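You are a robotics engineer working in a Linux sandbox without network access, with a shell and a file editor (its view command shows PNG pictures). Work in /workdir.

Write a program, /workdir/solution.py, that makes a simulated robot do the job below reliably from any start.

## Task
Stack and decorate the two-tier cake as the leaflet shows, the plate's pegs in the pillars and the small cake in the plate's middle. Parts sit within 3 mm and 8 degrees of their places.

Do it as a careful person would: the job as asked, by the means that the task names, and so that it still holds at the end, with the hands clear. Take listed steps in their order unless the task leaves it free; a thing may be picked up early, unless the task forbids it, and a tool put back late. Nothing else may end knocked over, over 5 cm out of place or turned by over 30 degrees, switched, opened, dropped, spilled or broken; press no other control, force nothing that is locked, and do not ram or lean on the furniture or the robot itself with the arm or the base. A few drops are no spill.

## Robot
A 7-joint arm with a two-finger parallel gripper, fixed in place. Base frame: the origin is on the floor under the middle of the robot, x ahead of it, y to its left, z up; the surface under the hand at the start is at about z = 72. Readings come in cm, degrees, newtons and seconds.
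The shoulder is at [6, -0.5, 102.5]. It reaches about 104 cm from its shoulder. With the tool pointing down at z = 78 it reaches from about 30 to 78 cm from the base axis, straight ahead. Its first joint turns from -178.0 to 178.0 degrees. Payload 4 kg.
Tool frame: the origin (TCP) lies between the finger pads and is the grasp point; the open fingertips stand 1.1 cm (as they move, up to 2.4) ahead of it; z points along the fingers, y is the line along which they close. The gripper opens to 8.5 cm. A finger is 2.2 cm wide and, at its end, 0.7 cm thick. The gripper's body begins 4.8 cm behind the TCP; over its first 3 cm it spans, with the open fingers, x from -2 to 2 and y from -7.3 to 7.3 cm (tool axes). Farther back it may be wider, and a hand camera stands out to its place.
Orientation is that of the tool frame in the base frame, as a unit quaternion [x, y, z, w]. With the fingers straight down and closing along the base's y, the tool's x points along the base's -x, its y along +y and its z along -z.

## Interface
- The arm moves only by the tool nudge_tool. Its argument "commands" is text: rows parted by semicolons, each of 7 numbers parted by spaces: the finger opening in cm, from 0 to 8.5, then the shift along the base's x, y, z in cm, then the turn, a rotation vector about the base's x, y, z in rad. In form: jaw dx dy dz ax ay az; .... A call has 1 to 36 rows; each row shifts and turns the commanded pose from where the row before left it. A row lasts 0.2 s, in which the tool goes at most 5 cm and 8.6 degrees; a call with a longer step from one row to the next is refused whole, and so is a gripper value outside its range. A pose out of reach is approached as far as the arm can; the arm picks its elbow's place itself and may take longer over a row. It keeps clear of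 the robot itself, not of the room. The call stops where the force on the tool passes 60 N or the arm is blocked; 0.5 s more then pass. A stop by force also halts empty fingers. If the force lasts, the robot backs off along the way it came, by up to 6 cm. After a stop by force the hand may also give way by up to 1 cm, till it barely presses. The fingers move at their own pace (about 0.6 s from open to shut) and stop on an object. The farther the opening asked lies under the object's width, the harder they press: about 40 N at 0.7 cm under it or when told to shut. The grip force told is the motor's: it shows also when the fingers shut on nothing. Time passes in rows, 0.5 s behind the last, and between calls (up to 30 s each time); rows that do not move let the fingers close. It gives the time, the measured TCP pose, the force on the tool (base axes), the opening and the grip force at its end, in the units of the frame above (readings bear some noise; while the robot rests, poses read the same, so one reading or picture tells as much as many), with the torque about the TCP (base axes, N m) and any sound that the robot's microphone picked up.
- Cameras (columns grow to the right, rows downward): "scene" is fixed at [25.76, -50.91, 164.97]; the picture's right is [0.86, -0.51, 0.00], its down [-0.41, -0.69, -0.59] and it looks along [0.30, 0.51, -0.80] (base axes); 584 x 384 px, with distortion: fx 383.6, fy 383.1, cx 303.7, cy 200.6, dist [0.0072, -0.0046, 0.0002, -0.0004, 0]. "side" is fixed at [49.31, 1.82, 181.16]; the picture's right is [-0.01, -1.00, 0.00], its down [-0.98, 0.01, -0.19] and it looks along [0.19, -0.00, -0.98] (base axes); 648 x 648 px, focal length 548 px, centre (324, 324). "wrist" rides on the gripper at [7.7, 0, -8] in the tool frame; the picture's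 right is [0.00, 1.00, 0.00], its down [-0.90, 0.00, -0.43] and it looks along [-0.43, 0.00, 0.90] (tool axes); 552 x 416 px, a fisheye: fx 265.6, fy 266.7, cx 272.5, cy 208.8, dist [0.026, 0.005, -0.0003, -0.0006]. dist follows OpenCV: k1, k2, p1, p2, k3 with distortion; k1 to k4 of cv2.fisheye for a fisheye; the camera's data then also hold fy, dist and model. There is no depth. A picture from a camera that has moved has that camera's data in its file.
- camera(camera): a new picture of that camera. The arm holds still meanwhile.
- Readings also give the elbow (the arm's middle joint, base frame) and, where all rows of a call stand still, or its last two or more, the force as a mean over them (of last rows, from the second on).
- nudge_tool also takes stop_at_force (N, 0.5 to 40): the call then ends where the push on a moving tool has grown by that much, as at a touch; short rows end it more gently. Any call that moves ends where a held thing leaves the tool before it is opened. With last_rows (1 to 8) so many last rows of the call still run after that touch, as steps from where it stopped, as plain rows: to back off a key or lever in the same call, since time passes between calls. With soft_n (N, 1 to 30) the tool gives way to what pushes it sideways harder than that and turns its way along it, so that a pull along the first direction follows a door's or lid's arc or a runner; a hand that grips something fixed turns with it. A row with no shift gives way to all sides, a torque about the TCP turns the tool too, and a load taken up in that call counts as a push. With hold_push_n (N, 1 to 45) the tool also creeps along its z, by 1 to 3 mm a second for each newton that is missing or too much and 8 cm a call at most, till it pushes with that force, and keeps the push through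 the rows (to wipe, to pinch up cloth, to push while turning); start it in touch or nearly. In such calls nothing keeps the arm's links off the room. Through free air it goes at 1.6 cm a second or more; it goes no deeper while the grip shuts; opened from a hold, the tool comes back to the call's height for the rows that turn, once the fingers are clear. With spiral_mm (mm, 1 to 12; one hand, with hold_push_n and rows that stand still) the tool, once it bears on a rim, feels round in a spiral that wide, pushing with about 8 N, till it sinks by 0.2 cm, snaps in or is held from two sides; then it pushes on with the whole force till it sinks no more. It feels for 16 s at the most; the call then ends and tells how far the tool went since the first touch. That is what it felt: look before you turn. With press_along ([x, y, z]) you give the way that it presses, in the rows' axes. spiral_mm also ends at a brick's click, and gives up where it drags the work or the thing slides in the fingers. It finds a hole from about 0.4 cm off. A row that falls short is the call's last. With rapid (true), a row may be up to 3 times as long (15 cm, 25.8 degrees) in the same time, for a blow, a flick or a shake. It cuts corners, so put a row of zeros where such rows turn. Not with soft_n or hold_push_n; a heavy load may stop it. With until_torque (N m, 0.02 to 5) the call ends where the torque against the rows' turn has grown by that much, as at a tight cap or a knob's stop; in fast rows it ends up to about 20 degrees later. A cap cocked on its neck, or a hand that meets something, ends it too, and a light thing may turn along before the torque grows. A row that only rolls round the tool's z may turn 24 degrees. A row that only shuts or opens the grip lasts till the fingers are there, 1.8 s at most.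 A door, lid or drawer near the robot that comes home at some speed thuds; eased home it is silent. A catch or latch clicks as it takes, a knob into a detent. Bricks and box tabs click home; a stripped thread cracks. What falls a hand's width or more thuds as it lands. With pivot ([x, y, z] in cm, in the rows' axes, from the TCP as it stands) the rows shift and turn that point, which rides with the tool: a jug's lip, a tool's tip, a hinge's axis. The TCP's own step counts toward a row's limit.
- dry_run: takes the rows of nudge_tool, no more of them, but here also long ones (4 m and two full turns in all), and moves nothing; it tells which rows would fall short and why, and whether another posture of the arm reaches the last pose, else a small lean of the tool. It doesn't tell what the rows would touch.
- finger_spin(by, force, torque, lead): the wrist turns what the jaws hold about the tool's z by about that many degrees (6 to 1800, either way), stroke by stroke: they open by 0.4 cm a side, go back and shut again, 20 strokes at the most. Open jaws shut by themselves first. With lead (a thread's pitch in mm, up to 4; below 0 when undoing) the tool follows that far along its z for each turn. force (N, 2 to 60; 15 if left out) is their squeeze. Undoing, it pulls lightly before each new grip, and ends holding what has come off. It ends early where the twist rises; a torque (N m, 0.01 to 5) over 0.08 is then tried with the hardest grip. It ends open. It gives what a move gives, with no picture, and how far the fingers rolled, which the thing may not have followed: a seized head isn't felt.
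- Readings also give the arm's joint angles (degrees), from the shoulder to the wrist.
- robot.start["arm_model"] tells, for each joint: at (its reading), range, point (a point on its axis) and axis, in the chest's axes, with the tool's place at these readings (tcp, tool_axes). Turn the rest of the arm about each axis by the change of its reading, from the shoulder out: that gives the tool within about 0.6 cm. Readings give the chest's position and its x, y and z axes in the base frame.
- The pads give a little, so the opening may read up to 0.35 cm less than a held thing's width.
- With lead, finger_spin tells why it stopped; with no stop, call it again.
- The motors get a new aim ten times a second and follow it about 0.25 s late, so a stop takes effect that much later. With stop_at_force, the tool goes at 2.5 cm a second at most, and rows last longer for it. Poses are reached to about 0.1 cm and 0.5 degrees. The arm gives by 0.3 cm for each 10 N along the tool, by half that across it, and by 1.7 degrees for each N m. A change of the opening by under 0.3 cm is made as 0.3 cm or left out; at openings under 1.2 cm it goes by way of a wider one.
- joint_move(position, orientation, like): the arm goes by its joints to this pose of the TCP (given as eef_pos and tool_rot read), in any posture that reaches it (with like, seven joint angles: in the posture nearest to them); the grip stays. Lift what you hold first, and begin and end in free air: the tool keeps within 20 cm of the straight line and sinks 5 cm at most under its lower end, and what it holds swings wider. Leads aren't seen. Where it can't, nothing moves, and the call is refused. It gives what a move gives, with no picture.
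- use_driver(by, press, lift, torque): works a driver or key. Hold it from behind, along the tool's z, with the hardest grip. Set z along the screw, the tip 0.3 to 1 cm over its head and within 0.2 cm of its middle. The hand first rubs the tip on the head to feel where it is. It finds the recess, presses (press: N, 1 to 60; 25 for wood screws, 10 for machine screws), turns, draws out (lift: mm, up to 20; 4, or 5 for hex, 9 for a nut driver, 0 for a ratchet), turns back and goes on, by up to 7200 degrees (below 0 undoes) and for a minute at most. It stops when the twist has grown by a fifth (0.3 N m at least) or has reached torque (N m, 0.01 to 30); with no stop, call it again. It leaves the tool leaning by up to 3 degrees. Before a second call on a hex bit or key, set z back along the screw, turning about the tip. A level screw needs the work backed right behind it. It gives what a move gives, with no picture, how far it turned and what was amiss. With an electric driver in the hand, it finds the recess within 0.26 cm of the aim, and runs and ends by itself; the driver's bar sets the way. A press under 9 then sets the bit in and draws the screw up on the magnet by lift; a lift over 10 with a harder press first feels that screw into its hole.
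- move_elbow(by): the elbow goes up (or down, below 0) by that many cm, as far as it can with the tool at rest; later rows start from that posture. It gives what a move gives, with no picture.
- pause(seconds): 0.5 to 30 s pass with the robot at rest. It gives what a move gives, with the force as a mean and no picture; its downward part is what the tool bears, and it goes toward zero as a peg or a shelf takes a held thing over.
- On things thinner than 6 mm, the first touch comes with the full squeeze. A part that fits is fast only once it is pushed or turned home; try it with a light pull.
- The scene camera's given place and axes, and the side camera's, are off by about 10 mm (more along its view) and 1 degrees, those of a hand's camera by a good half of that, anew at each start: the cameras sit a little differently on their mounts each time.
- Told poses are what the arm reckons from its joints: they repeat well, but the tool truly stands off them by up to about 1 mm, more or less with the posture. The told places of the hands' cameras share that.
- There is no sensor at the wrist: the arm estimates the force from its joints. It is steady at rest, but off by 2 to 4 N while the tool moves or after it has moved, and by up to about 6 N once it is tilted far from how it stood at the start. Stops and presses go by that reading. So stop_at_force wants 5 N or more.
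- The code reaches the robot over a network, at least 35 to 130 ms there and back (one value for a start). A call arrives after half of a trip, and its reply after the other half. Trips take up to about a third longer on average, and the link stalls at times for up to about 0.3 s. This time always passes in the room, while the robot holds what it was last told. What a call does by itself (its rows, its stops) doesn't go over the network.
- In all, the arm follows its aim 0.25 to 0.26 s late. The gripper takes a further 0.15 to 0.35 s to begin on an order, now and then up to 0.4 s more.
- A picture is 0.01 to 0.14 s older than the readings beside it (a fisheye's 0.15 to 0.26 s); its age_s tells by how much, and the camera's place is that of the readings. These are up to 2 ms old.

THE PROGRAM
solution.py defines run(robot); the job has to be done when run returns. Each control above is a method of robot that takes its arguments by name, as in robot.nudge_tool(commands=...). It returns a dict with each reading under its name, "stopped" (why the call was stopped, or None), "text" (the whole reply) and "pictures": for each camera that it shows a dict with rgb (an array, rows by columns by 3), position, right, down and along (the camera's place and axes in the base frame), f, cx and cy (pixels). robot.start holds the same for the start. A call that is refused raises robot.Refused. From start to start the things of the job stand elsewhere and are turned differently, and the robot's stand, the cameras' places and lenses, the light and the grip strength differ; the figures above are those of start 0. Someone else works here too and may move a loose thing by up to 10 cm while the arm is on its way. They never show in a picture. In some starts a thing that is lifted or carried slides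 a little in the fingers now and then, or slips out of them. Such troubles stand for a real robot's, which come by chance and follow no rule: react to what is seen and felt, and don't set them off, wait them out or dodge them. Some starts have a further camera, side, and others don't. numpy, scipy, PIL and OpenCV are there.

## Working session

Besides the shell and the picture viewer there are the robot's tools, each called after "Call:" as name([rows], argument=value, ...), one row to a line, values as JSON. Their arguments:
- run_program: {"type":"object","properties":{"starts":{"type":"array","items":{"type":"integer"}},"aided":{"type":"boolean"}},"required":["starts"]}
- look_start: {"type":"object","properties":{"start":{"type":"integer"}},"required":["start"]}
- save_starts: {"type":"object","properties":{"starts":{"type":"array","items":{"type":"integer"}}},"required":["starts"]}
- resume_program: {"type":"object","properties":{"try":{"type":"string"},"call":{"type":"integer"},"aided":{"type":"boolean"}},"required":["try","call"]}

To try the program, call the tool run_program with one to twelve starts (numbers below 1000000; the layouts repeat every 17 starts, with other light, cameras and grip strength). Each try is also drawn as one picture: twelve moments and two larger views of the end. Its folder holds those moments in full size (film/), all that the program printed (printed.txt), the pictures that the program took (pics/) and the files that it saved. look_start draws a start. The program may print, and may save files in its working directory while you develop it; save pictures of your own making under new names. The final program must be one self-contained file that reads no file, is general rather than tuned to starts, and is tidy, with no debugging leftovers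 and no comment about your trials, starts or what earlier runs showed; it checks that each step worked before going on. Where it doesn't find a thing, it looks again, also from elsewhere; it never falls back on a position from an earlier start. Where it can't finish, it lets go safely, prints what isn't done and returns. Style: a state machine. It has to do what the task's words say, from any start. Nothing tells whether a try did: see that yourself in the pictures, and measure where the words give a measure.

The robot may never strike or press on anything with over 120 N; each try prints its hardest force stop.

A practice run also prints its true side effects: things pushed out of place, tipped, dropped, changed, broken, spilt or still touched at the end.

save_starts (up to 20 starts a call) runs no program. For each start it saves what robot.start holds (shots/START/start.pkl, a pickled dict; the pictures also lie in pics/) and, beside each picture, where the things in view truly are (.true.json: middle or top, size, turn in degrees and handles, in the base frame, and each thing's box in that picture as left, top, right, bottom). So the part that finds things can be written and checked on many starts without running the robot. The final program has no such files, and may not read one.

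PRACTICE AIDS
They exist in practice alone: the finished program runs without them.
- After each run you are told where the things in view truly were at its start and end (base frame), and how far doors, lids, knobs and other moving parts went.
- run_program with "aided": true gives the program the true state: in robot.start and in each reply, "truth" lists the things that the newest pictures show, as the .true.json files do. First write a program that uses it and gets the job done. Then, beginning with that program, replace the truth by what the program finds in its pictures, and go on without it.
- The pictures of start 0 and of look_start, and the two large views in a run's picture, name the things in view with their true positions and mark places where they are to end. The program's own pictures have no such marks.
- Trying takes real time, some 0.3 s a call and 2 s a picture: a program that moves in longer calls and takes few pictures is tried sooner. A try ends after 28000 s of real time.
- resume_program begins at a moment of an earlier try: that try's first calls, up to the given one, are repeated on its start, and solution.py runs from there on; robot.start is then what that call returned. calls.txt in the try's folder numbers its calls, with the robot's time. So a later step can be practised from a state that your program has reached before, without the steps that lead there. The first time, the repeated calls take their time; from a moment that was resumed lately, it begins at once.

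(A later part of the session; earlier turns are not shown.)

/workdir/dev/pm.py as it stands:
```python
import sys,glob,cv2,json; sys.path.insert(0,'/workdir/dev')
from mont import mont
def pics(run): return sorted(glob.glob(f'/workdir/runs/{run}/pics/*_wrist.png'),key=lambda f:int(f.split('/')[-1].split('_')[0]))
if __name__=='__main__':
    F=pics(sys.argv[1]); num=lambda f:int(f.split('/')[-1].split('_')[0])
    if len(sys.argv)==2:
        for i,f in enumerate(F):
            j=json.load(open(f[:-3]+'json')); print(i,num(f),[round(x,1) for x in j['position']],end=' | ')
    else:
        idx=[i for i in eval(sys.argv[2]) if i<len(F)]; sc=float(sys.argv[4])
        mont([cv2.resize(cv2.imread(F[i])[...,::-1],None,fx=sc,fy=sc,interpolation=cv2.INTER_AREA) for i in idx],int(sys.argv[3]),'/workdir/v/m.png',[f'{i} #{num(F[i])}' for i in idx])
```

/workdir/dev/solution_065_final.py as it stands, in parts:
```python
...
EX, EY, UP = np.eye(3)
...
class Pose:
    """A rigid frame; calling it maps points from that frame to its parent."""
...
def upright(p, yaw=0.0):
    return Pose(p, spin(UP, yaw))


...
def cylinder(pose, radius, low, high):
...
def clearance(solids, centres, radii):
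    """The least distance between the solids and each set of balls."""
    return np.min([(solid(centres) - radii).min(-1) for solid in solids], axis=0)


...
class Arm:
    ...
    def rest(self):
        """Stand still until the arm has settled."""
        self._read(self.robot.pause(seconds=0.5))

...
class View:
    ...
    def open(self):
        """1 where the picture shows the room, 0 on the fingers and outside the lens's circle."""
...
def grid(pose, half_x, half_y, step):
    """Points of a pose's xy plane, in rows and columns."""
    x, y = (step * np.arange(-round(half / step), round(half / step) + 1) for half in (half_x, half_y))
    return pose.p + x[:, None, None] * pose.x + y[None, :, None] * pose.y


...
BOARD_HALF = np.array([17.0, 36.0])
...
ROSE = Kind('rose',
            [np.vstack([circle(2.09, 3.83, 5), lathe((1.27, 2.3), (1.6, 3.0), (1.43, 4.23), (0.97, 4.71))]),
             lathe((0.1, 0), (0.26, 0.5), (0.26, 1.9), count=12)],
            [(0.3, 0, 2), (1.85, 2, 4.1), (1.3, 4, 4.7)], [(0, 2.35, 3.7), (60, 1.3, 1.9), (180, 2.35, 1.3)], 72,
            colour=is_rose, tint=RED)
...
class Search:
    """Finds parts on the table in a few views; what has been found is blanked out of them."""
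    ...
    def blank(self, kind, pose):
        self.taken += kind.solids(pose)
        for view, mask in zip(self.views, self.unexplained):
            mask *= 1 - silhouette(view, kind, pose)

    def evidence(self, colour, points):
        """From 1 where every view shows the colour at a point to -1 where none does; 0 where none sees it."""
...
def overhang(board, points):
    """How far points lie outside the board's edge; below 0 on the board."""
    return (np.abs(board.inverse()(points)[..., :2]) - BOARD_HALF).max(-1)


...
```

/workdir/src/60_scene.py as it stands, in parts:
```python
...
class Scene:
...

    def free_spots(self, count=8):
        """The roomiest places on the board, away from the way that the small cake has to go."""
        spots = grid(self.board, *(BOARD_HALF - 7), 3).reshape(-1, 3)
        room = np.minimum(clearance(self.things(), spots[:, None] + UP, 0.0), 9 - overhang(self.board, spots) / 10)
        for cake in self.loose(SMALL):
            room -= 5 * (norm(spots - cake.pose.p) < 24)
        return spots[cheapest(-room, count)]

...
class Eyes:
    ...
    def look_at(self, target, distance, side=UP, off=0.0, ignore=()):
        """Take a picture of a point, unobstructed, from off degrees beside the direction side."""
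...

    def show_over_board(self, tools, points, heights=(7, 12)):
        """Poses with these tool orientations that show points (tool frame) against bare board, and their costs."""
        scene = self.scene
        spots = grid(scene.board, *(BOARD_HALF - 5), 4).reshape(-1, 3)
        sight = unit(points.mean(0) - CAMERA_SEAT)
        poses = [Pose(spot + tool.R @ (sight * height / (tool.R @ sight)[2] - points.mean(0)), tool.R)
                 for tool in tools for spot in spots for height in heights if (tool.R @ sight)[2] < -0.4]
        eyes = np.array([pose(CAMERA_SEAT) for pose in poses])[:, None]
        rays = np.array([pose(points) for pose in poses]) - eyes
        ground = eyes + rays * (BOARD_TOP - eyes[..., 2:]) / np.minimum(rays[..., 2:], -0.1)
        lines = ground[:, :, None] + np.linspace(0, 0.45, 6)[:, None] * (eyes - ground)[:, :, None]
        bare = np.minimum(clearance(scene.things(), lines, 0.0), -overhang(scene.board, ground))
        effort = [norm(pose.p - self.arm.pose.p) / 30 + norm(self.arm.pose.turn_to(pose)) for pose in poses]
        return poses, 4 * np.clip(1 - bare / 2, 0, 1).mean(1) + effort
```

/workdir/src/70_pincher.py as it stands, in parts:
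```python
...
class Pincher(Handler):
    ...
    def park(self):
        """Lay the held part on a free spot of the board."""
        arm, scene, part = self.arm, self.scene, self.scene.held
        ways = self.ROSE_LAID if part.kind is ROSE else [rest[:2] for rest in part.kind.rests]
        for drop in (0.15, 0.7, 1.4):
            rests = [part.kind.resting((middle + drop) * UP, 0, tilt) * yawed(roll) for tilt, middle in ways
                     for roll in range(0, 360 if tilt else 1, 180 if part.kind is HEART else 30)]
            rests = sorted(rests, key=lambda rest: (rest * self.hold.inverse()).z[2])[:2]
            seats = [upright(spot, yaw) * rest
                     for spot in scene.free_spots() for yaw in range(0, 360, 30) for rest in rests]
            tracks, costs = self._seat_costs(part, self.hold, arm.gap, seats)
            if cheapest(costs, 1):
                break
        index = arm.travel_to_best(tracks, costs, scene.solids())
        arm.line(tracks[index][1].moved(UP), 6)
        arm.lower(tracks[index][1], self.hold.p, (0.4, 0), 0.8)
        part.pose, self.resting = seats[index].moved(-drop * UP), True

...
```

```bash
cd /workdir && cat src/55_search.py src/30_camera.py
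```

```text
# ---------------------------------------------------------------------- finding parts

class Search:
    """Finds parts on the table in a few views; what has been found is blanked out of them."""
    STEP = 0.15

    def __init__(self, views, board):
        self.views, self.board = views, board
        self.unexplained = [view.open.copy() for view in views]
        self.taken = []

    def blank(self, kind, pose):
        self.taken += kind.solids(pose)
        for view, mask in zip(self.views, self.unexplained):
            mask *= 1 - silhouette(view, kind, pose)

    def evidence(self, colour, points):
        """From 1 where every view shows the colour at a point to -1 where none does; 0 where none sees it."""
        shown, weights = [], []
        for view, mask in zip(self.views, self.unexplained):
            pixels = view.project(points)
            shown.append(sample(view.shading(colour), pixels))
            if colour in (is_pale, is_gold):        # the steel table beside the board looks like these
                sights = points - view.pose.p
                behind = points + sights * (BOARD_TOP - points[..., 2:]) / sights[..., 2:]
                shown[-1] = np.minimum(shown[-1], 1 - 0.4 * ramp(overhang(self.board, behind), 0, 1))
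            weights.append((sample(mask, pixels) > 0.99) * norm(points - view.pose.p) ** -4)
        shown, weights = np.array(shown), np.array(weights)
        mean = (shown * weights).sum(0) / (weights.sum(0) + 1e-15)
        least = np.where(weights > 0.15 * weights.max(0), shown, 1).min(0)
        return np.where(weights.any(0), mean + least - 1, 0).astype(np.float32)

    def _stencil(self, kind, pose, height):
        """Weights that favour the part's colour inside its plan at a height and another colour around it."""
        pieces = [piece for piece in map(pose, kind.pieces) if piece[:, 2].max() > height - 0.5]
        half = int((np.abs(np.vstack(pieces)[:, :2]).max() + 1.2) / self.STEP)
        plan = np.zeros((2 * half + 1,) * 2, np.uint8)
        for piece in pieces:
            corners = 16 * (piece[:, 1::-1] / self.STEP + half)
            cv2.fillConvexPoly(plan, cv2.convexHull(corners.astype(np.int32)), 1, shift=4)
        away = cv2.distanceTransform(1 - plan, cv2.DIST_L2, 3) * self.STEP
        around = (away > 0.15) & (away < 0.9)
        return (plan / plan.sum() - 0.6 * around / around.sum()).astype(np.float32)

    def _on_table(self, kind, tilt, middle, widest):
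        """Likely poses of such a part resting so on the board or the table, from the best match down."""
        points = grid(self.board.moved(widest * UP), *(BOARD_HALF + 10), self.STEP)
        evidence = self.evidence(kind.colour, points)
        if kind.size < 9:
            wide = cv2.morphologyEx(evidence, cv2.MORPH_OPEN, np.ones((int(5 / self.STEP),) * 2, np.uint8))
            evidence -= np.maximum(wide, 0)
        allowed = overhang(self.board, points) < 6
        found = []
        yaws = np.arange(0, 360, 10) if tilt % 180 else np.linspace(0, kind.period, 4 if kind.period else 1, False)
        for yaw in yaws:
            stencil = self._stencil(kind, kind.resting(middle * UP, yaw, tilt), widest)
            score = np.where(allowed, cv2.filter2D(evidence, -1, stencil, borderType=cv2.BORDER_CONSTANT), -2)
            for _ in range(2):
                best = np.unravel_index(score.argmax(), score.shape)
                place = points[best] + (middle - widest) * UP
                found.append((score[best], kind.resting(place, azimuth_of(self.board.x) + yaw, tilt)))
                cv2.circle(score, (int(best[1]), int(best[0])), int(3 / self.STEP), -2, -1)
        found.sort(key=lambda guess: -guess[0])
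        poses = []
        for score, pose in found:
            if score > max(0.35, found[0][0] - 0.45) and len(poses) < 12 and not any(
                    norm(pose.p - other.p) < 2.5 and norm(pose.turn_to(other)) < 0.2 for other in poses):
                poses.append(pose)
        return poses + [other for pose in poses for other in self._off_board(kind, pose)]

    def _off_board(self, kind, pose):
        """How a part at the board's edge may stand instead: on the table, or tipped over the edge."""
        middle = kind.middle(pose)
        if overhang(self.board, middle) < -1.2:
            return []
        outward = max((sign * axis for axis in (self.board.x, self.board.y) for sign in (1, -1)),
                      key=lambda way: overhang(self.board, middle + way))
        eye = min((view.pose.p for view in self.views), key=lambda eye: norm(eye - middle))
        sight = (middle - eye) / abs(middle[2] - eye[2])
        return [pose.moved(sight * (BOARD_TOP - TABLE_TOP)), pose.turned(spin(np.cross(UP, outward), 10), middle)]

    def _in_holders(self, kind):
        """Poses of such a part in those holders over which its colour shows."""
        poses = []
        for holder in kind.holders:
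            pose = self.board * Pose(HOLDER_PLACES[holder] + 0.2 * UP)
            probes = pose(circle(0.85, 7.9, 12) if kind is PILLAR else circle(0.1, 6.0, 4))
            shown = [view.sample(view.shading(kind.colour), probes).mean()
                     for view in nearest_views(self.views, probes[0], 3)]
            if shown and np.mean(shown) > 0.5:
                poses += [pose * yawed(yaw) for yaw in range(0, int(kind.period) or 1, 20)]
        return poses

    def find(self, kind):
        """The pose of the most convincing part of this kind that is left, or None."""
        best, best_merit = None, 0.62
        for guess in self._in_holders(kind) + [pose for rest in kind.rests for pose in self._on_table(kind, *rest)]:
            views = nearest_views(self.views, kind.middle(guess), 3)
            if views:
                pose, shares = settle(kind, guess, views)
                rise = abs(kind.middle(pose)[2] - kind.middle(guess)[2])
                merit = (shares.max() + shares.mean()) / 2 - 0.1 * max(rise - 0.3, 0)
                if merit > best_merit and all(solid(kind.middle(pose)) > 0.3 for solid in self.taken):
                    best, best_merit = pose, merit
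        if best:
            self.blank(kind, best)
        return best


def nearest_views(views, point, count):
    """The nearest of the views that show a point from above."""
    views = [view for view in views if view.shows(point) and angle_between(view.pose.p - point, UP) < 58]
    return sorted(views, key=lambda view: norm(view.pose.p - point))[:count]


def settle(kind, guess, views):
    """Fit a part that rests on something."""
    lying = guess.z[2] < 0.8
    roll = 0.001 if not kind.period else 5 if lying and kind is HEART else 20
    return fit(kind, guess, views, np.array([0.5, 0.5, 0.5, 3, 12 if lying else 3, roll]), guess.R)


def laid_flat(kind, pose, views):
    """The pose refitted as the part rests on the flat board, where the views agree to that."""
    middle, tilt = kind.middle(pose), angle_between(pose.z, UP)
    for rest, height, _ in kind.rests:
        if abs(tilt - rest) < 6 and abs(middle[2] - BOARD_TOP - height) < 0.45:
            R = spin(np.cross(UP, pose.z), rest - tilt) @ pose.R
            if kind is HEART and not is_on_edge(pose):
                R = axes(R[:, 2], np.cross(UP, pose.z) * (np.cross(UP, pose.z) @ pose.x))
            flat = Pose(level(middle) + (BOARD_TOP + height) * UP - R[:, 2] * kind.height / 2, R)
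            flat, shares = fit(kind, flat, views, np.array([0.3, 0.3, 0.001, 0.001, 0.001, 5]), reaches=(4, 2.5))
            if shares.mean() > fit(kind, pose, views, np.full(6, 0.001), reaches=(2.5,))[1].mean() - 0.2:
                return flat
    return pose


def overhang(board, points):
    """How far points lie outside the board's edge; below 0 on the board."""
    return (np.abs(board.inverse()(points)[..., :2]) - BOARD_HALF).max(-1)


def find_board(view):
    """The board's rough pose in an overview, or None."""
    best, merit, size = None, 0.15, tuple(int(4 * half + 1) for half in BOARD_HALF[::-1])
    for yaw in range(-12, 13, 2):
        points = grid(upright((57, -5, BOARD_TOP), yaw), 40, 60, 0.5)
        evidence = (view.shows(points) * (view.sample(view.shading(is_green), points) - 0.3)).astype(np.float32)
        score = cv2.blur(evidence, size, borderType=cv2.BORDER_CONSTANT)
        if score.max() > merit:
            best, merit = upright(points[np.unravel_index(score.argmax(), score.shape)], yaw), score.max()
    return best


def fit_board(board, views):
    """Refine the board's pose on its edges."""
    points, outward = [], []
    for axis, sign in itertools.product((0, 1), (-1, 1)):
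        for along in np.arange(2 - BOARD_HALF[1 - axis], BOARD_HALF[1 - axis] - 1, 1.0):
            outward.append(sign * np.eye(3)[axis])
            points.append(outward[-1] * BOARD_HALF[axis] + along * np.eye(3)[1 - axis])
    points, outward = np.array(points), np.array(outward)
    slopes = np.column_stack([outward[:, :2], np.cross(points, outward)[:, 2]])
    for reach in (2.5, 1.0, 0.5):
        offsets = np.arange(-reach, reach + 0.01, 0.05)
        rows, misses = [], []
        for view in views:
            lines = board(points[:, None] + offsets[:, None] * outward[:, None])
            green = view.sample(view.shading(is_green), lines)
            inside = ((board(points) - view.pose.p) * (outward @ board.R.T)).sum(1) > 0
            good = inside & view.shows(lines).all(1) & (green[:, :3].min(1) > 0.8) & (green[:, -3:].max(1) < 0.2)
            rows.append(slopes[good])
            misses.append(green[good].sum(1) * 0.05 - reach)
        rows, misses = np.vstack(rows), np.concatenate(misses)
        if len(rows) > 20:
            x, y, turn = least_squares(lambda c: np.append(rows @ c - misses, 0.1 * c), np.zeros(3),
                                       loss='cauchy', f_scale=0.15 * reach).x
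            board = board * upright((x, y, 0), math.degrees(turn))
    return board


def steel_edge(view, middle, outward, nearest):
    """How far from a point a steel top at its height begins, by the green that its rim mirrors; else nearest."""
    distances = nearest + np.arange(0, 7, 0.1)
    points = middle + distances[:, None, None] * outward + np.arange(-10, 15, 0.5)[:, None] * np.cross(UP, outward)
    green = (view.sample(view.shading(is_green), points) * view.shows(points)).mean(1)
    return distances[green > 0.12].max(initial=nearest)


# ---------------------------------------------------------------------- the camera

BOARD_COLOUR = np.array([92, 140, 98], np.float32)


class View:
    """One picture of the wrist camera."""

    def __init__(self, picture, tool, gap, camera):
        self.rgb = camera.balanced(cv2.GaussianBlur(picture['rgb'].astype(np.float32), (0, 0), 0.5))
        self.told = Pose(picture['position'], np.column_stack([picture[k] for k in ('right', 'down', 'along')]))
        self.focal = np.array([picture['f'], picture['fy']])
        self.centre = np.array([picture['cx'], picture['cy']])
        self.distortion = np.array(picture['dist'], float)
        self.tool, self.gap, self.camera = tool, gap, camera
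        self._open, self._shadings = None, {}

    @property
    def pose(self):
        return self.told * self.camera.correction

    def project(self, points):
        pose = self.pose
        q = (np.asarray(points, float) - pose.p) @ pose.R
        radius = np.hypot(q[..., 0], q[..., 1]) + 1e-9
        angle = np.minimum(np.arctan2(radius, q[..., 2]), 1.8)
        angle = angle * (1 + angle ** 2 * np.polyval(self.distortion[::-1], angle ** 2))
        return q[..., :2] * (angle / radius)[..., None] * self.focal + self.centre

    @property
    def open(self):
        """1 where the picture shows the room, 0 on the fingers and outside the lens's circle."""
        if self._open is None or self._open[0] is not self.camera.correction:
            rows, columns = np.indices(self.rgb.shape[:2])
            mask = (np.hypot(columns - self.centre[0], rows - self.centre[1]) < 1.08 * self.focal[0]).astype(np.float32)
            balls = finger_balls(self.gap)
            centres = self.tool(balls[:, :3])
            radii = self.focal[0] * (balls[:, 3] + self.camera.doubt) / norm(centres - self.pose.p)
            for pixel, radius in zip(self.project(centres), radii):
                cv2.circle(mask, tuple(int(value) for value in pixel), int(radius), 0, -1)
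            self._open = self.camera.correction, mask
        return self._open[1]

    def shading(self, colour):
        """How well each pixel matches a colour, from 0 to 1."""
        if colour not in self._shadings:
            self._shadings[colour] = colour(*cv2.split(self.rgb)).astype(np.float32)
        return self._shadings[colour]

    def sample(self, image, points):
        return sample(image, self.project(points))

    def shows(self, points):
        return self.sample(self.open, points) > 0.99


def sample(image, pixels):
    """The image's values at any array of pixel positions."""
    flat = np.asarray(pixels, np.float32).reshape(-1, 2)
    padded = np.resize(flat, (len(flat) // 1024 + 1, 1024, 2))
    values = cv2.remap(image, padded, None, cv2.INTER_LINEAR).reshape(-1, *image.shape[2:])
    return values[:len(flat)].reshape(np.shape(pixels)[:-1] + image.shape[2:])


def grid(pose, half_x, half_y, step):
    """Points of a pose's xy plane, in rows and columns."""
    x, y = (step * np.arange(-round(half / step), round(half / step) + 1) for half in (half_x, half_y))
    return pose.p + x[:, None, None] * pose.x + y[None, :, None] * pose.y


class Camera:
    """Takes wrist pictures and knows how far the camera sits off its told place."""

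    def __init__(self, arm):
        self.arm = arm
        self.correction = Pose()
        self.doubt = 0.8
        self.gain = np.ones(3, np.float32)

    def balanced(self, rgb):
        """The picture scaled so that the green board has its standard colour."""
        board = rgb[(rgb[..., 1] > 1.15 * rgb[..., 0]) & (rgb[..., 1] > 1.1 * rgb[..., 2]) & (rgb[..., 1] > 70)]
        if len(board) > 8000:
            self.gain = BOARD_COLOUR / np.median(board, axis=0)
        return rgb * self.gain

    def look(self):
        self.arm.rest()
        picture = self.arm.robot.camera(camera='wrist')['pictures']['wrist']
        return View(picture, self.arm.pose, self.arm.gap, self)


def viewpoint(target, distance, azimuth, lean, sight=10.0):
    """The tool pose that shows a target from a distance, the camera on the tool's side at that azimuth.

    The tool leans by so many degrees towards the camera's side; the target lies sight degrees
    off the tool's z, seen from the camera.
    """
    R = axes(heading(azimuth, 90 - lean), heading(azimuth, -lean))
    seen = CAMERA_SEAT + distance * np.array([-math.sin(math.radians(sight)), 0, math.cos(math.radians(sight))])
    return Pose(target - R @ seen, R)
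```

```bash
cd /workdir && cat src/50_sight.py src/40_parts.py
```

```text
# ---------------------------------------------------------------------- measuring in pictures

def outline(view, pieces, pose, spacing=3.0):
    """Points (part frame) along a part's silhouette in a view, and the outward normals there."""
    hulls, points, normals, owners = [], [], [], []
    for number, piece in enumerate(pieces):
        pixels = view.project(pose(piece))
        order = cv2.convexHull(pixels.astype(np.float32), returnPoints=False)[:, 0]
        corners, hull = piece[order], pixels[order]
        sides = np.roll(hull, -1, 0) - hull
        outward = unit(sides[:, ::-1] * [1, -1])
        ends = np.cumsum(norm(sides))
        along = np.arange(spacing / 2, ends[-1], spacing)
        side = np.searchsorted(ends, along)
        share = ((ends[side] - along) / norm(sides)[side])[:, None]
        points.append(corners[side] * share + np.roll(corners, -1, 0)[side] * (1 - share))
        normals.append(outward[side])
        owners.append(np.full(len(side), number))
        hulls.append((outward, (outward * hull).sum(1)))
    points, normals, owners = np.vstack(points), np.vstack(normals), np.concatenate(owners)
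    beside = view.project(pose(points)) + 2 * normals
    free = view.shows(pose(points))
    for number, (outward, limits) in enumerate(hulls):
        free &= (owners == number) | ((beside @ outward.T - limits).max(1) > 0.5)
    return points[free], normals[free]


def edges(image, pixels, normals, reach):
    """How far along each normal the image falls off most clearly, and by how much it falls there."""
    offsets = np.arange(-reach - 2, reach + 2.1, 0.5)
    across = normals[:, None, ::-1] * [1, -1]
    line = pixels[:, None] + offsets[:, None] * normals[:, None]
    profile = sum(sample(image, line + aside * across) for aside in (-1, 0, 1)) / 3
    fall, offsets = profile[:, :-6] - profile[:, 6:], offsets[3:-3]
    peaks = (fall[:, 1:-1] >= fall[:, :-2]) & (fall[:, 1:-1] >= fall[:, 2:])
    best = 1 + (peaks * fall[:, 1:-1] * np.exp(-0.5 * (offsets[1:-1] / reach) ** 2)).argmax(1)
    index = np.arange(len(pixels))
    before, at, after = (fall[index, best + step] for step in (-1, 0, 1))
    shift = np.clip(0.25 * (after - before) / np.maximum(2 * at - before - after, 1e-3), -0.25, 0.25)
    return offsets[best] + shift, at * peaks[index, best - 1]


def fit(kind, guess, views, leeway, frame=None, reaches=(8, 5, 3, 2.5)):
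    """Move a guessed pose till the part's silhouette lies on the edges in the views.

    leeway: how far it may plausibly shift along and turn about the frame's axes (cm, degrees).
    Gives the pose and the share of the silhouette that edges confirm in each view.
    """
    frame = np.eye(3) if frame is None else frame
    middle = kind.middle(guess)

    def placed(change):
        shift, turn = frame @ (change * leeway)[:3], frame @ np.radians(change * leeway)[3:]
        return guess.turned(Rotation.from_rotvec(turn).as_matrix(), middle).moved(shift)

    def misses(change):
        pose = placed(change)
        return np.concatenate([((view.project(pose(points)) - marks) * normals).sum(1)
                               for view, points, normals, marks, _ in found])

    change, images = np.zeros(6), [(view.rgb @ np.float32(kind.tint).T).max(-1) for view in views]
    for reach in reaches:
        found = []
        for view, image in zip(views, images):
            points, normals = outline(view, kind.pieces, placed(change))
            pixels = view.project(placed(change)(points))
            offsets, falls = edges(image, pixels, normals, reach)
            found.append((view, points, normals, pixels + offsets[:, None] * normals, np.clip(falls / 15 - 0.4, 0, 1)))
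        clarity = np.concatenate([entry[-1] for entry in found])
        for _ in range(3):
            miss = misses(change)
            slopes = np.column_stack([(misses(change + 1e-3 * step) - miss) * 1e3 for step in np.eye(6)])
            weights = clarity / (1 + (miss / (0.3 * reach)) ** 2) / (0.5 * reach) ** 2
            change -= np.linalg.solve((slopes.T * weights) @ slopes + np.eye(6), (slopes.T * weights) @ miss + change)
    confirmed = (np.abs(misses(change)) < 1.5) & (clarity > 0.4)
    by_view = np.split(confirmed, np.cumsum([len(entry[1]) for entry in found])[:-1])
    return placed(change), np.array([hits.mean() if len(hits) > 8 else 0.0 for hits in by_view])


def best_fit(fits):
    return max(fits, key=lambda result: result[1].min())


def silhouette(view, kind, pose):
    mask = np.zeros(view.open.shape, np.uint8)
    for piece in kind.pieces:
        cv2.fillConvexPoly(mask, cv2.convexHull(view.project(pose(piece)).round().astype(np.int32)), 1)
    return mask


def hides_tip(view, rose):
    """Whether the blossom of a rose at this pose would hide its spigot; its outline then hardly tells its tilt."""
    blossom = cv2.convexHull(view.project(rose(ROSE.pieces[0])).astype(np.float32))
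    return cv2.pointPolygonTest(blossom, view.project(rose.p).tolist(), True) > -3


def tip_matched(view, rose):
    """A held rose's pose, turned between the pads till its tip is where one shows against the board."""
    poses = [rose.turned(spin(view.tool.y, turn), rose(3.3 * UP)) for turn in np.arange(-8, 25, 0.5)]
    tips = np.array([pose.p for pose in poses])
    grey, green = (view.sample(view.shading(colour), tips) > 0.5 for colour in (is_grey, is_green))
    ends = [index for index in range(3, len(poses) - 9)
            if grey[index - 3:index + 1].all() and green[index + 3:index + 9].all()]
    return poses[ends[-1]] if ends else rose


def drift(kind, hold, before, after, reach=14):
    """By how many pixels a held part has shifted between two views; infinite if it is not found again."""
    mask = cv2.dilate(silhouette(before, kind, before.tool * hold), np.ones((5, 5), np.uint8)) * before.open
    left, top, width, height = cv2.boundingRect(mask.astype(np.uint8))
    window = np.s_[top:top + height, left:left + width]
    old, new = (np.sqrt(norm(np.concatenate([cv2.Sobel(view.rgb, -1, *way) for way in ((1, 0), (0, 1))], -1)))
                for view in (before, after))
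    around = np.pad(new, reach)[top:top + height + 2 * reach, left:left + width + 2 * reach]
    score = np.nan_to_num(cv2.matchTemplate(around, old[window], cv2.TM_CCOEFF_NORMED, mask=mask[window]))
    best = np.unravel_index(score.argmax(), score.shape)
    return norm(np.subtract(best, reach)) if score[best] > 0.33 else np.inf


def sinking(wreath, before, after):
    """By how much the wreath at a pose has sunk between two views."""
    points = np.vstack([wreath(circle(radius, 1.0, 90)) for radius in np.arange(1.6, 2.9, 0.1)])
    points = points[before.sample(before.shading(is_pink), points) > 0.3]
    if len(points) < 100:
        raise Setback('the wreath is not seen')
    depths = np.arange(-0.2, 1.2, 0.05)
    changes = norm(after.sample(after.rgb, points - depths[:, None, None] * UP) - before.sample(before.rgb, points))
    return depths[np.minimum(changes, 60).mean(1).argmin()]


def round_marks(marked, points, roundness):
    """The centres of the small round patches of a mask over a grid of level points."""
    step, centres = norm(points[1, 0] - points[0, 0]), []
    for contour in cv2.findContours(marked.astype(np.uint8), cv2.RETR_LIST, cv2.CHAIN_APPROX_NONE)[0]:
        moments = cv2.moments(contour)
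        radius = step * math.sqrt(moments['m00'] / math.pi)
        if 0.25 < radius < 0.9 and step * cv2.minEnclosingCircle(contour)[1] < roundness * radius:
            centres.append(points[0, 0] + step * np.array([moments['m01'], moments['m10'], 0]) / moments['m00'])
    return np.reshape(centres, (-1, 3))


def dark_dots(view, middle, half):
    """The holes in a pale level surface around a point."""
    points = grid(Pose(middle), half, half, 0.04)
    shade = view.sample(view.rgb[..., 1], points)
    ground = cv2.morphologyEx(cv2.blur(shade, (5, 5)), cv2.MORPH_CLOSE, np.ones((55, 55), np.uint8))
    return round_marks((shade < 0.72 * ground) & (ground > 130), points, 1.3)


def pink_rings(view, middle, half):
    """The pink rims of holes in a level surface around a point."""
    points = grid(Pose(middle), half, half, 0.04)
    red, green, _ = cv2.split(view.sample(view.rgb, points))
    blush = (red - green) / (red + green + 30)
    ground = cv2.morphologyEx(cv2.blur(blush, (5, 5)), cv2.MORPH_OPEN, np.ones((45, 45), np.uint8))
    return round_marks(blush > np.maximum(ground + 0.08, 0.1), points, 1.6)


# ---------------------------------------------------------------------- the parts

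TABLE_TOP = 72.0
BOARD_TOP = 73.0
BOARD_HALF = np.array([17.0, 36.0])
HOLDER_PLACES = np.array([(-0.65, -15, 0), (10.35, -14.5, 0), (10.87, 13.5, 0),
                          (9.37, 19.5, 0), (10.87, 25.5, 0), (9.37, 31.5, 0)])
LARGE_HEIGHT = 7.72
HOLES = np.array([(0, 0, 0), (1, 1, 0), (-1, 1, 0), (-1, -1, 0), (1, -1, 0)]) * 3.4
SPIGOT = 2.0
PEG = 1.0

# Weights of red, green and blue that make a colour's edges stand out against the board; the strongest row counts.
WHITE = ((0.5, -0.68, 0.5),)
RED = ((1, -1, 0),)
GOLD = ((0.56, -0.2, -0.25), (0.2, 0.78, -1.3))     # the second row is for gold that mirrors the board


def ramp(value, low, high):
    return np.clip((value - low) / (high - low), 0, 1)


def is_green(r, g, b):
    return ramp((g - np.maximum(r, b)) / (g + 20), 0.06, 0.16)


def is_pale(r, g, b):
    return (1 - is_green(r, g, b)) * ramp(np.minimum(np.minimum(r, g), b), 90, 130)


def is_grey(r, g, b):
    return 1 - ramp(np.abs(r - g) / (g + 20), 0.12, 0.22)


def is_rose(r, g, b):
    """Red, and the green of a calyx next to it."""
    red = ramp((r - g) / (r + g + 30), 0.22, 0.34) * ramp(b - g, -25, -10)
    calyx = ramp((r - b) / (g + 20), 0.03, 0.1) * (g > r)
    return np.maximum(red, calyx * cv2.dilate(red, np.ones((21, 21), np.uint8)))


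def is_pink(r, g, b):
    return ramp((r - g) / (r + g + 30), 0.02, 0.12) * ramp(b - g, -15, 0)


def is_gold(r, g, b):
    glare = 0.8 * ramp(np.minimum(r, g), 150, 180) * (1 - is_green(r, g, b))
    return np.maximum(ramp((np.minimum(r, g) - b) / (r + 30), 0.1, 0.25), glare)


def lathe(*profile, count=24):
    """The corners of a round convex piece with these (radius, z) steps."""
    return np.vstack([circle(radius, z, count) for radius, z in profile])


def heart_half(side):
    rim = np.vstack([circle(1.03, count=24)[:, :2] + (1.05, 6.29), [(0, 3.85)]])
    return np.array([(side * x, y, z) for x, z in rim for y in (-0.32, 0.32)])


@dataclass(eq=False)
class Kind:
    """What is known beforehand about a sort of part."""
    name: str
    pieces: list                 # convex pieces that make its silhouette
    drums: list                  # (radius, low, high) of the cylinders that bound it
    rests: tuple = ()            # (tilt, height of its middle, height of its widest level) on a flat top
    period: float = 0.0          # degrees after which its upright look repeats; 0 if it is round
    holders: tuple = ()          # the holders that it may stand in
    colour: object = is_pale
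    tint: tuple = WHITE

    @property
    def height(self):
        return max(high for _, _, high in self.drums)

    @property
    def size(self):
        return max(self.height, 2 * max(radius for radius, _, _ in self.drums))

    def middle(self, pose):
        return pose([0, 0, self.height / 2])

    def resting(self, middle, yaw, tilt):
        R = spin(UP, yaw) @ spin(EX, tilt)
        if self is HEART and tilt < 90:     # it stands on its edge
            R = R @ spin(UP, 90)
        return Pose(middle - R[:, 2] * self.height / 2, R)

    def solids(self, pose):
        if self is HEART:
            return [cylinder(pose, *drum) for drum in self.drums[:2]] + [box(pose, (-2.1, -0.3, 4.6), (2.1, 0.3, 7.3))]
        return [cylinder(pose, *drum) for drum in self.drums]

    def balls(self, pose):
        """Balls that roughly fill the part."""
        balls = []
        for radius, low, high in self.drums:
            size = min(radius, (high - low) / 2)
            for z in np.linspace(low + size, high - size, math.ceil((high - low) / size / 2 + 0.2)):
                balls += [(*point, size) for point in pose(circle(radius - size, z, 1 if radius - size < 0.2 else 16))]
        return np.array(balls)


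HOLDER = Kind('holder', [lathe((1.15, 0), (1.15, 2.25))], [(1.15, 0, 2.25)])
LARGE = Kind('large cake',
             [lathe((10.5, 0), (10.5, 0.6), count=72), lathe((8.5, 0.6), (8.5, 7.2), (8.0, 7.72), count=72)],
             [(10.5, 0, 0.7), (9.0, 0, 2.2), (8.55, 0, LARGE_HEIGHT)], [(0, LARGE_HEIGHT / 2, 7.4)])
SMALL = Kind('small cake',
             [lathe((5.26, 0), (5.26, 0.42), count=48), lathe((4.77, 0), (4.77, 4.89), (4.44, 5.31), count=48)],
             [(5.3, 0, 0.9), (4.8, 0, 5.3)], [(0, 2.65, 5.0)])
PLATE = Kind('separator plate',
             [lathe((6.7, 1.0), (6.79, 1.25), (6.79, 1.51), count=72)]
             + [lathe((0.17, 0), (0.4, 0.45), (0.4, 1.0), count=12) + place for place in HOLES[1:]],
             [(6.8, 1.0, 1.5)], [(0, 0.75, 1.5)])
DISC = replace(PLATE, pieces=PLATE.pieces[:1])
PILLAR = Kind('pillar',
              [lathe((0.3, 0), (0.5, 0.35), (0.5, 2)), lathe((1.15, 2), (1.15, 2.5), (0.88, 2.8)),
               lathe((0.86, 2), (0.86, 8)), lathe((1.15, 6.86), (1.15, 8))],
              [(0.5, 0, 2), (1.15, 2, 2.6), (0.9, 2, 8), (1.15, 6.8, 8)], [(90.5, 1.15, 1.15)], holders=(2, 3, 4, 5))
ROSE = Kind('rose',
            [np.vstack([circle(2.09, 3.83, 5), lathe((1.27, 2.3), (1.6, 3.0), (1.43, 4.23), (0.97, 4.71))]),
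             lathe((0.1, 0), (0.26, 0.5), (0.26, 1.9), count=12)],
            [(0.3, 0, 2), (1.85, 2, 4.1), (1.3, 4, 4.7)], [(0, 2.35, 3.7), (60, 1.3, 1.9), (180, 2.35, 1.3)], 72,
            colour=is_rose, tint=RED)
WREATH = Kind('wreath', [lathe((0.54, 0.8), (0.59, 1.03), count=12) + place for place in circle(2.21, count=10)],
              [(2.8, 0, 1.2)], [(0, 0.6, 1.0)], 36, colour=is_pink, tint=RED)
HEART = Kind('heart',
             [lathe((0.1, 0), (0.22, 0.5), (0.22, 4.2), count=12), lathe((0.74, 1.98), (0.74, 2.32)),
              heart_half(1), heart_half(-1)],
             [(0.25, 0, 4.8), (0.8, 2, 2.35), (2.1, 5.2, 7.3)], [(96, 0.75, 0.7), (72, 1.22, 1.2)], 180,
             holders=(1,), colour=is_gold, tint=GOLD)


def is_on_edge(heart):
    return abs(heart.x[2]) > 0.7
```

```bash
cd /workdir && cat src/74_plate.py; grep -n "def park" -A32 src/78_fork.py
```

```text
class PlateTongs(Handler):
    """Handles the plate: one finger goes under its rim and one over it."""
    ATTEMPTS = 2
    OPENING, THICKNESS = 1.4, 0.5
    RADIUS, REACH = 6.8, 6.05       # from the plate's middle to its rim, and to the fingertips that hold it
    # The steps of a pick: over the rim, beside it, low, under it, and three of lifting. Each tells how far the
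    # lower fingertip is past the rim, how far above its working height, and the tool's pitch.
    FROM_BOARD = ((-3, 6, 32), (-1.2, 1.5, 32), (-1.2, 0, 32), (1.6, 0, 32),
                  (1.6, 2, 24), (1.6, 5, 15), (1.6, 10, 0))
    FROM_PILLARS = ((-5, 2, 0), (-1.2, 1.5, 0), (-1.2, -0.2, 0), (0.75, -0.2, 0),
                    (0.75, 1, 0), (0.75, 2, 0), (0.75, 4, 0))

    def __init__(self, arm, scene, eyes):
        super().__init__(arm, scene, eyes)
        self.source = None      # where the plate last lay on the board
        self.lifted = None      # the level tool pose in which its last pick ended
        self.yaw = None         # how it was turned when it was last laid down; its pegs don't show on the board
        self.pegs_seen = False  # since the last pick

    @staticmethod
    def _lies_low(plate):
        return plate.pose.p[2] < BOARD_TOP + 3

    def _track(self, plate, azimuth, roll):
        way, steps = heading(azimuth), self.FROM_BOARD if self._lies_low(plate) else self.FROM_PILLARS
        rim = plate.pose(PEG * UP) - self.RADIUS * way
        rim[2] += (plate.pose.z @ way) * self.RADIUS - 0.24
        rim[2] = max(rim[2], self.scene.floor_under(rim + 1.2 * way) + 0.76)
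        lower_tip = np.array([0, 0, fingertip(self.OPENING)])
        return [Pose(rim + past * way + over * UP + self.OPENING / 2 * heading(azimuth, pitch - 90),
                     axes(heading(azimuth, pitch), roll * heading(azimuth + 90))) * Pose(-lower_tip)
                for past, over, pitch in steps]

    def _nominal_hold(self, lifted, yaw):
        """The hold of a plate that is turned so, with the tool level."""
        middle = lifted([0, 0, fingertip(self.THICKNESS) + self.REACH])
        return lifted.inverse() * upright(middle - (PEG + self.THICKNESS / 2) * UP, yaw)

    def _track_costs(self, part, tracks):
        """The costs of the steps of picks; at their ends there has to be room to carry the plate on."""
        hand, ends = hand_balls(self.OPENING), [track[-1] for track in tracks]
        laden = np.vstack([hand, PLATE.balls(self._nominal_hold(ends[0], 0))])
        roomy = hand_clearance(self.scene.solids(part), ends, laden) > 1.5
        return np.where(roomy, self.arm.rate(tracks, self.scene.things(part), hand, 0.3, 1.5), np.inf)

    def _seat_costs(self, part, hold):
        """The tracks (hover, seat, retreat) that put the plate on the pillars, and their costs."""
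        tools = [seat * hold.inverse() for seat in self.scene.seats(PLATE)]
        tracks = [[tool.moved(3 * UP), tool, tool.moved(-4 * unit(level(tool.z))), tool.moved(-8 * unit(level(tool.z)))]
                  for tool in tools]
        return tracks, self.arm.rate(tracks, self.scene.solids(part), hand_balls(self.THICKNESS), 0.22, 0.8)

    def _prospect(self, part, track):
        """The mean cost of going on from a pick to the pillars, for the turns that the plate may have, and that way."""
        middle, spread = (azimuth_of(track[-1].z), 22) if self.yaw is None else (self.yaw, 4)
        prospects, ways = [], []
        for yaw in (middle - spread, middle, middle + spread):
            ends, costs = self._seat_costs(part, self._nominal_hold(track[-1], yaw))
            whole = [track + level_way(track[-1], end[0], 0, long_way, 7) + end for end in ends for long_way in (0, 1)]
            costs = self.arm.strain(whole, self.scene.solids())[0] + np.repeat(costs, 2)
            prospects.append(min(8, costs.min()))
            ways.append(whole[costs.argmin()] if costs.min() < 8 else track)
        return np.mean(prospects), ways[np.argmin(prospects)]

    def _pushing_cost(self, part, azimuth):
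        """The fingers shove the plate a little; if something stops it, it gets too deep between them."""
        if not self._lies_low(part):
            return 0.0
        scene, pushed = self.scene, [part.pose.moved(far * heading(azimuth)) for far in (0, 0.7, 1.4)]
        room = hand_clearance(scene.things(part), pushed, PLATE.balls(Pose()))
        edge = overhang(scene.board, pushed[-1].p) - max(overhang(scene.board, part.pose.p), -5.5)
        return 3 * (room[1:] < min(room[0], 0.2)).sum() + np.clip(edge, 0, 1)

    def take(self, part, to_place):
        arm, scene = self.arm, self.scene
        views = self.eyes.locate(part)
        ways = list(itertools.product(range(0, 360, 10), (1, -1)))
        tracks = [self._track(part, *way) for way in ways]
        costs = self._track_costs(part, tracks)
        for index in np.flatnonzero(np.isfinite(costs)):
            costs[index] += self._pushing_cost(part, ways[index][0]) + 2 * self._repeats(tracks[index][0], 4)
            prospect, tracks[index] = self._prospect(part, tracks[index])
            costs[index] += prospect
        arm.set_jaw(self.OPENING)
        way = ways[arm.travel_to_best(tracks, costs, scene.solids())]
        self._confirm_still_there(part, views)
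        over, near, low, deep, *lifts = self._track(part, *way)
        self.tried.append(over)
        self.yaw, self.pegs_seen, self.lifted = None, False, lifts[-1]
        if self._lies_low(part):
            self.source = part.pose.p
        tip = (0, 0, fingertip(self.OPENING))
        arm.line(near, 8)
        arm.lower(low, tip, (0.8, 0.3, 0), 0.8)
        arm.line(arm.aim.moved(deep.p - low.p), 1.5)
        arm.set_jaw(0)
        if not self.holds():
            arm.set_jaw(self.OPENING)
            arm.line(low, 3)
            raise Setback('the fingers missed the plate')
        self._holding(part, self._nominal_hold(self.lifted, 0))
        arm.way_out = self.lifted
        for pose, speed in zip(lifts, (2, 2.5, 4)):
            arm.line(pose, speed)

    def _fit_discs(self, view, holds):
        """The poses of the plate near these holds that the outline of its disc confirms best, the likeliest first."""
        leeway = np.array([0.3, 0.15, 0.05, 3, 0.001, 3])
        poses, shares = zip(*(fit(DISC, view.tool * hold, [view], leeway, view.tool.R, (9, 6, 4, 2.5))
                              for hold in holds))
        shares = np.concatenate(shares)
        order = np.argsort(0.015 * np.arange(len(holds)) - shares)
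        return [poses[number] for number in order if shares[number] > max(0.45, shares.max() - 0.12)]

    def _tipped(self, hold, angle):
        """A hold with the plate's far side lifted by an angle, as it is when the pads have less of its rim."""
        side = np.sign(hold.z[1])
        return hold.turned(spin(EX, -side * angle), fingertip(self.THICKNESS) * UP).moved(0.033 * max(angle, 0) * UP)

    @staticmethod
    def _fit_pegs(view, discs):
        """One of the discs, turned so that its pegs cover what shows beside it against the board; None if in doubt."""
        covered = np.max([silhouette(view, DISC, disc) for disc in discs], axis=0)
        evidence = (1 - cv2.dilate(covered, np.ones((3, 3), np.uint8))) * view.open * (1 - 2 * view.shading(is_green))
        turns = np.tile(np.arange(90), len(discs))
        poses = [disc * yawed(turn) for disc in discs for turn in range(90)]
        scores = np.array([(silhouette(view, PLATE, pose) * evidence).sum() for pose in poses])
        best = scores.argmax()
        if scores[best] < max(scores[np.abs(wrap(turns - turns[best], 90)) > 8].max(), 0) + 35:
            return None
        return fit(PLATE, poses[best], [view], np.array([0.3, 0.2, 0.1, 3, 3, 2]), view.tool.R, (4, 3, 2.5))[0]

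    def measure(self):
        """Let the plate hang over the bare board, where its pegs show, and fit it there."""
        arm, scene = self.arm, self.scene
        azimuth = azimuth_of(np.cross(arm.pose.x, UP) * np.sign(arm.pose.y[2]))
        tools = [Pose(R=axes(heading(azimuth + turn, pitch), spin(UP, turn) @ arm.pose.x))
                 for turn in (0, 40, -40, 80, -80) for pitch in (70, 50)]
        poses, costs = self.eyes.show_over_board(tools, self.hold(circle(5, 0, 8)), (11, 14))
        tracks = [[pose] for pose in poses]
        costs = costs + arm.rate(tracks, scene.solids(), arm.balls(), 1.5, 3)
        if arm.glide_to_best(tracks, costs, scene.solids()) is None:
            raise Setback('the plate cannot be shown to the camera')
        view = self.eyes.look()
        if not arm.grips():
            raise Setback('the plate has slipped out')
        level_hold = self._nominal_hold(self.lifted, 0)
        level_hold = level_hold.moved((self.hold.p - level_hold.p)[0] * EX)
        discs = self._fit_discs(view, [self._tipped(level_hold, angle) for angle in (0, 3, -3, 6, -6, 9)])
        pose = self._fit_pegs(view, discs) if discs else None
        if pose is None:
            raise Setback('the plate and its pegs are not seen between the fingers')
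        self._holding(scene.held, view.tool.inverse() * pose)
        self.pegs_seen = True

    def put(self):
        arm, scene, eyes, part = self.arm, self.scene, self.eyes, self.scene.held
        index = arm.glide_to_best(*self._seat_costs(part, self.hold), scene.solids())
        if index is None:
            return False
        view = eyes.look()
        if self._tower_has_moved(view):
            return False
        discs = self._fit_discs(view, [self.hold])
        if not discs or abs((arm.pose.inverse() * discs[0])(UP)[0] - self.hold(UP)[0]) > 0.22:
            raise Setback('the plate has slid in the fingers')
        seat = scene.seats(PLATE)[index]
        tool = seat * self.hold.inverse()
        arm.way_out = tool.moved(3 * UP)
        arm.line(tool.moved(2.2 * UP), 3)
        left = arm.lower(tool, self.hold.p, (1.7, 1.2, 0.6, 0.05))
        discs = self._fit_discs(eyes.look(), [self._tipped(self.hold, angle) for angle in (0, 6, -6, 12, -12)])
        if left > 0.3 or not discs or discs[0].p[2] > seat.p[2] + 0.75:
            raise Setback('the pegs do not go into the pillars')
        part.pose, part.placed, self.resting = seat, True, True
        return True

    def _better_turn(self):
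        """By how many degrees the plate should be turned in the hand to go well on the pillars."""
        turns = np.arange(-45, 45, 5)
        costs = [min(8, *self._seat_costs(self.scene.held, self.hold * yawed(turn))[1]) for turn in turns]
        return turns[np.argmin(sum(np.roll(costs, step) for step in (-1, 0, 1)) + np.abs(turns) / 15)]

    def park(self):
        """Lay the plate back by the steps of a pick in reverse, turned half-way to a better hold; else elsewhere."""
        arm, scene = self.arm, self.scene
        turn = self._better_turn() / 2 if self.pegs_seen else 0
        lifted = self.lifted.turned(spin(UP, turn), self.source)
        spots = scene.free_spots()
        spots = spots[clearance(scene.things(), spots[:, None] + UP, self.RADIUS) > 1.5]
        picks = [self._track(Part(PLATE, Pose(spot)), azimuth, np.sign(lifted.y[2]))
                 for spot in (self.source, *spots) for azimuth in range(0, 360, 10)]
        tracks, costs = [pick[::-1] for pick in picks], self._track_costs(scene.held, picks)
        costs += [3 * norm(lifted.turn_to(track[0])) + norm(track[0].p - lifted.p) / 3 for track in tracks]
        index = arm.glide_to_best(tracks, costs, scene.solids())
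        if index is None:
            raise Setback('the plate cannot be laid down')
        hanging = arm.pose * self.hold
        for pose, speed in zip(tracks[index][1:], (4, 2.5, 2)):
            arm.line(pose, speed)
        scene.held.pose, self.resting = upright(level(hanging.p) + BOARD_TOP * UP, azimuth_of(hanging.x)), True
        self.yaw = azimuth_of(hanging.x) if self.pegs_seen else None

    def let_go(self):
        arm = self.arm
        away = -unit(level(arm.pose.z))
        arm.way_out = arm.pose.moved(8 * away + UP)
        arm.set_jaw(self.OPENING)
        self.forget()
        arm.rest()
        arm.line(arm.pose.moved(2.5 * away), 2.5)
        arm.line(arm.way_out, 8)
183:    def park(self):
184-        foot = self._carry(self.scene.free_spots(4))
185-        if foot is None:
186-            raise Setback('the small cake cannot be set down')
187-        self._set_down(foot)
188-
189-    def _is_between_fingers(self, part):
190-        try:
191-            return self._see(part) < self.TOUCH
192-        except Setback:
193-            felt = self._squeeze()
194-            self.arm.set_jaw(JAW_OPEN)
195-            return felt
196-
197-    def let_go(self):
198-        arm, part = self.arm, self.scene.held
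199-        way = unit(level(arm.pose.x))
200-        home = self.scene.seats(SMALL)[0].p if part.placed else part.pose.p
201-        arm.set_jaw(JAW_OPEN)
202-        for _ in range(14):
203-            if not self._is_between_fingers(part):
204-                break
205-            self._rock(np.clip((home - part.pose.p) @ way - 1.2, -1.2, 1.5) * way)
206-        else:
207-            raise Setback('the fingers do not come off the small cake')
208-        self.forget()
209-        arm.way_out = arm.aim.moved(-2 * way + 4 * UP)
210-        arm.line(arm.way_out.moved(-4 * UP), 3)
211-        arm.line(arm.way_out, 8)
212-
213-    def check(self, part):
214-        try:
215-            self.eyes.measure_top_tier()
```

```bash
cd /workdir && python3 - <<'EOF'
import re
p='src/60_scene.py'; s=open(p).read()
s=s.replace('''    def free_spots(self, count=8):
        """The roomiest places on the board, away from the way that the small cake has to go."""
        spots = grid(self.board, *(BOARD_HALF - 7), 3).reshape(-1, 3)
        room = np.minimum(clearance(self.things(), spots[:, None] + UP, 0.0), 9 - overhang(self.board, spots) / 10)
''','''    def free_spots(self, count=8, covered=()):
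        """The roomiest places on the board, away from covered points and the way that the small cake has to go."""
        spots = grid(self.board, *(BOARD_HALF - 7), 3).reshape(-1, 3)
        things = self.things() + [cylinder(Pose(point), 1, 0, 2) for point in covered]
        room = np.minimum(clearance(things, spots[:, None] + UP, 0.0), 9 - overhang(self.board, spots) / 10)
''')
s=s.replace('''    def show_over_board(self, tools, points, heights=(7, 12)):
''','''    def bare_spots(self, hold):
        """The roomiest places on the board, after a look past the held part for anything that has come there."""
        scene = self.scene
        view = self.look_at(scene.free_spots()[0], 28)
        search = Search([view], scene.board)
        for part in scene.parts + scene.holders:
            search.blank(part.kind, view.tool * hold if part is scene.held else part.pose)
        points = grid(scene.board, *(BOARD_HALF - 1), 0.4)
        covered = cv2.dilate(search.evidence(is_green, points), np.ones((3, 3), np.uint8)) < -0.5
        spots = scene.free_spots(covered=points[::2, ::2][covered[::2, ::2]])
        seen = search.evidence(is_green, spots) > 0.5
        return spots[seen] if seen.any() else spots

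    def show_over_board(self, tools, points, heights=(7, 12)):
''')
open(p,'w').write(s)
p='src/70_pincher.py'; s=open(p).read()
s=s.replace('''        ways = self.ROSE_LAID if part.kind is ROSE else [rest[:2] for rest in part.kind.rests]
        for drop''','''        ways = self.ROSE_LAID if part.kind is ROSE else [rest[:2] for rest in part.kind.rests]
        spots = self.eyes.bare_spots(self.hold)
        for drop''')
s=s.replace('''            seats = [upright(spot, yaw) * rest
                     for spot in scene.free_spots() for yaw in range(0, 360, 30) for rest in rests]
''','''            seats = [upright(spot, yaw) * rest for spot in spots for yaw in range(0, 360, 30) for rest in rests]
''')
open(p,'w').write(s)
EOF
cat dev/pv.py; cat dev/final.sh; ls dev | head -80; python3 dev/pm.py runs/067_start145 | sed -n 1,45p; cat runs/067_start145/printed.txt | head
```

```text
import sys,json; sys.path.insert(0,'/workdir/dev')
from rp import *
from pm import pics
def fileviews(run,gaps={}):
    S=tr.shots(tr.load('/workdir/runs/044_start60/trace.pkl')[:20]); v0=views(L,S)[1][0]; mount=v0.tool.inverse()*v0.told
    cam=Camera(None); V=[]
    for i,f in enumerate(pics(run)):
        p=json.load(open(f[:-3]+'json')); p['rgb']=cv2.imread(f)[...,::-1].copy()
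        told=Pose(p['position'],np.column_stack([p[k] for k in('right','down','along')]))
        v=View(p,told*mount.inverse(),gaps.get(i,8.5),cam); v.n=i; v.raw=p['rgb']; V.append(v)
    board=fit_board(find_board(V[1]),[V[1]]); guess=board.moved(LARGE_HEIGHT*UP)
    tops=[hole_sightings(v,guess.moved(a*guess.x+l*guess.y))[0] for v in V[4:6] for a,l in itertools.product((0,-4.5,4.5,-9,9),repeat=2)]
    top=next(t for t in tops if t); top=calibrate(cam,V[8:14]+nearest_views(V[1:8],top.p,7),top)
    return V,fit_board(board,V[2:8]),top
#!/bin/sh
cd /workdir && cat src/*.py > solution.py && python3 -m py_compile solution.py && wc -l solution.py && awk 'length>120' solution.py | wc -l && md5sum solution.py
build.sh
cache0.pkl
cache1.pkl
cache10.pkl
cache11.pkl
cache12.pkl
cache13.pkl
cache14.pkl
cache15.pkl
cache16.pkl
cache2.pkl
cache3.pkl
cache4.pkl
cache5.pkl
cache6.pkl
cache7.pkl
cache8.pkl
cache9.pkl
cal.pkl
cal2.pkl
cam.py
collect.py
ds.py
e1.py
ed.py
fault1.py
final.sh
heartsim.py
hooks.py
lay.py
lay2.py
lg.sh
lib0.py
mk_h2.py
mk_heart.py
mk_plate.py
mk_plates.py
mont.py
old_top.txt
pc.py
plansim.py
plates.pkl
plates2.pkl
pm.py
pv.py
res.sh
resume.py
resume2.py
rp.py
sb.sh
solution_045.py
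solution_056.py
solution_058_final.py
solution_061_final.py
solution_065_final.py
spy.py
src_061
st.py
state101.pkl
state102.pkl
state104.pkl
state108.pkl
state124.pkl
sweep.py
sweep0.txt
sweep1.txt
t1.py
t2.py
t_cal.py
t_cal2.py
t_drift.py
t_edge.py
t_edge2.py
t_fit.py
t_h2.py
t_heart.py
t_kin.py
t_lane.py
t_pink.py
t_pink2.py
Setback: the pillar has slid in the fingers.
Setback: the pillar has slid in the fingers.
Setback: no pillar is seen.
Setback: no pillar is seen.
Setback: no pillar is seen.
Setback: no pillar is seen.
Setback: no pillar is seen.
Setback: no pillar is seen.
Setback: no pillar is seen.
Setback: no pillar is seen.
```

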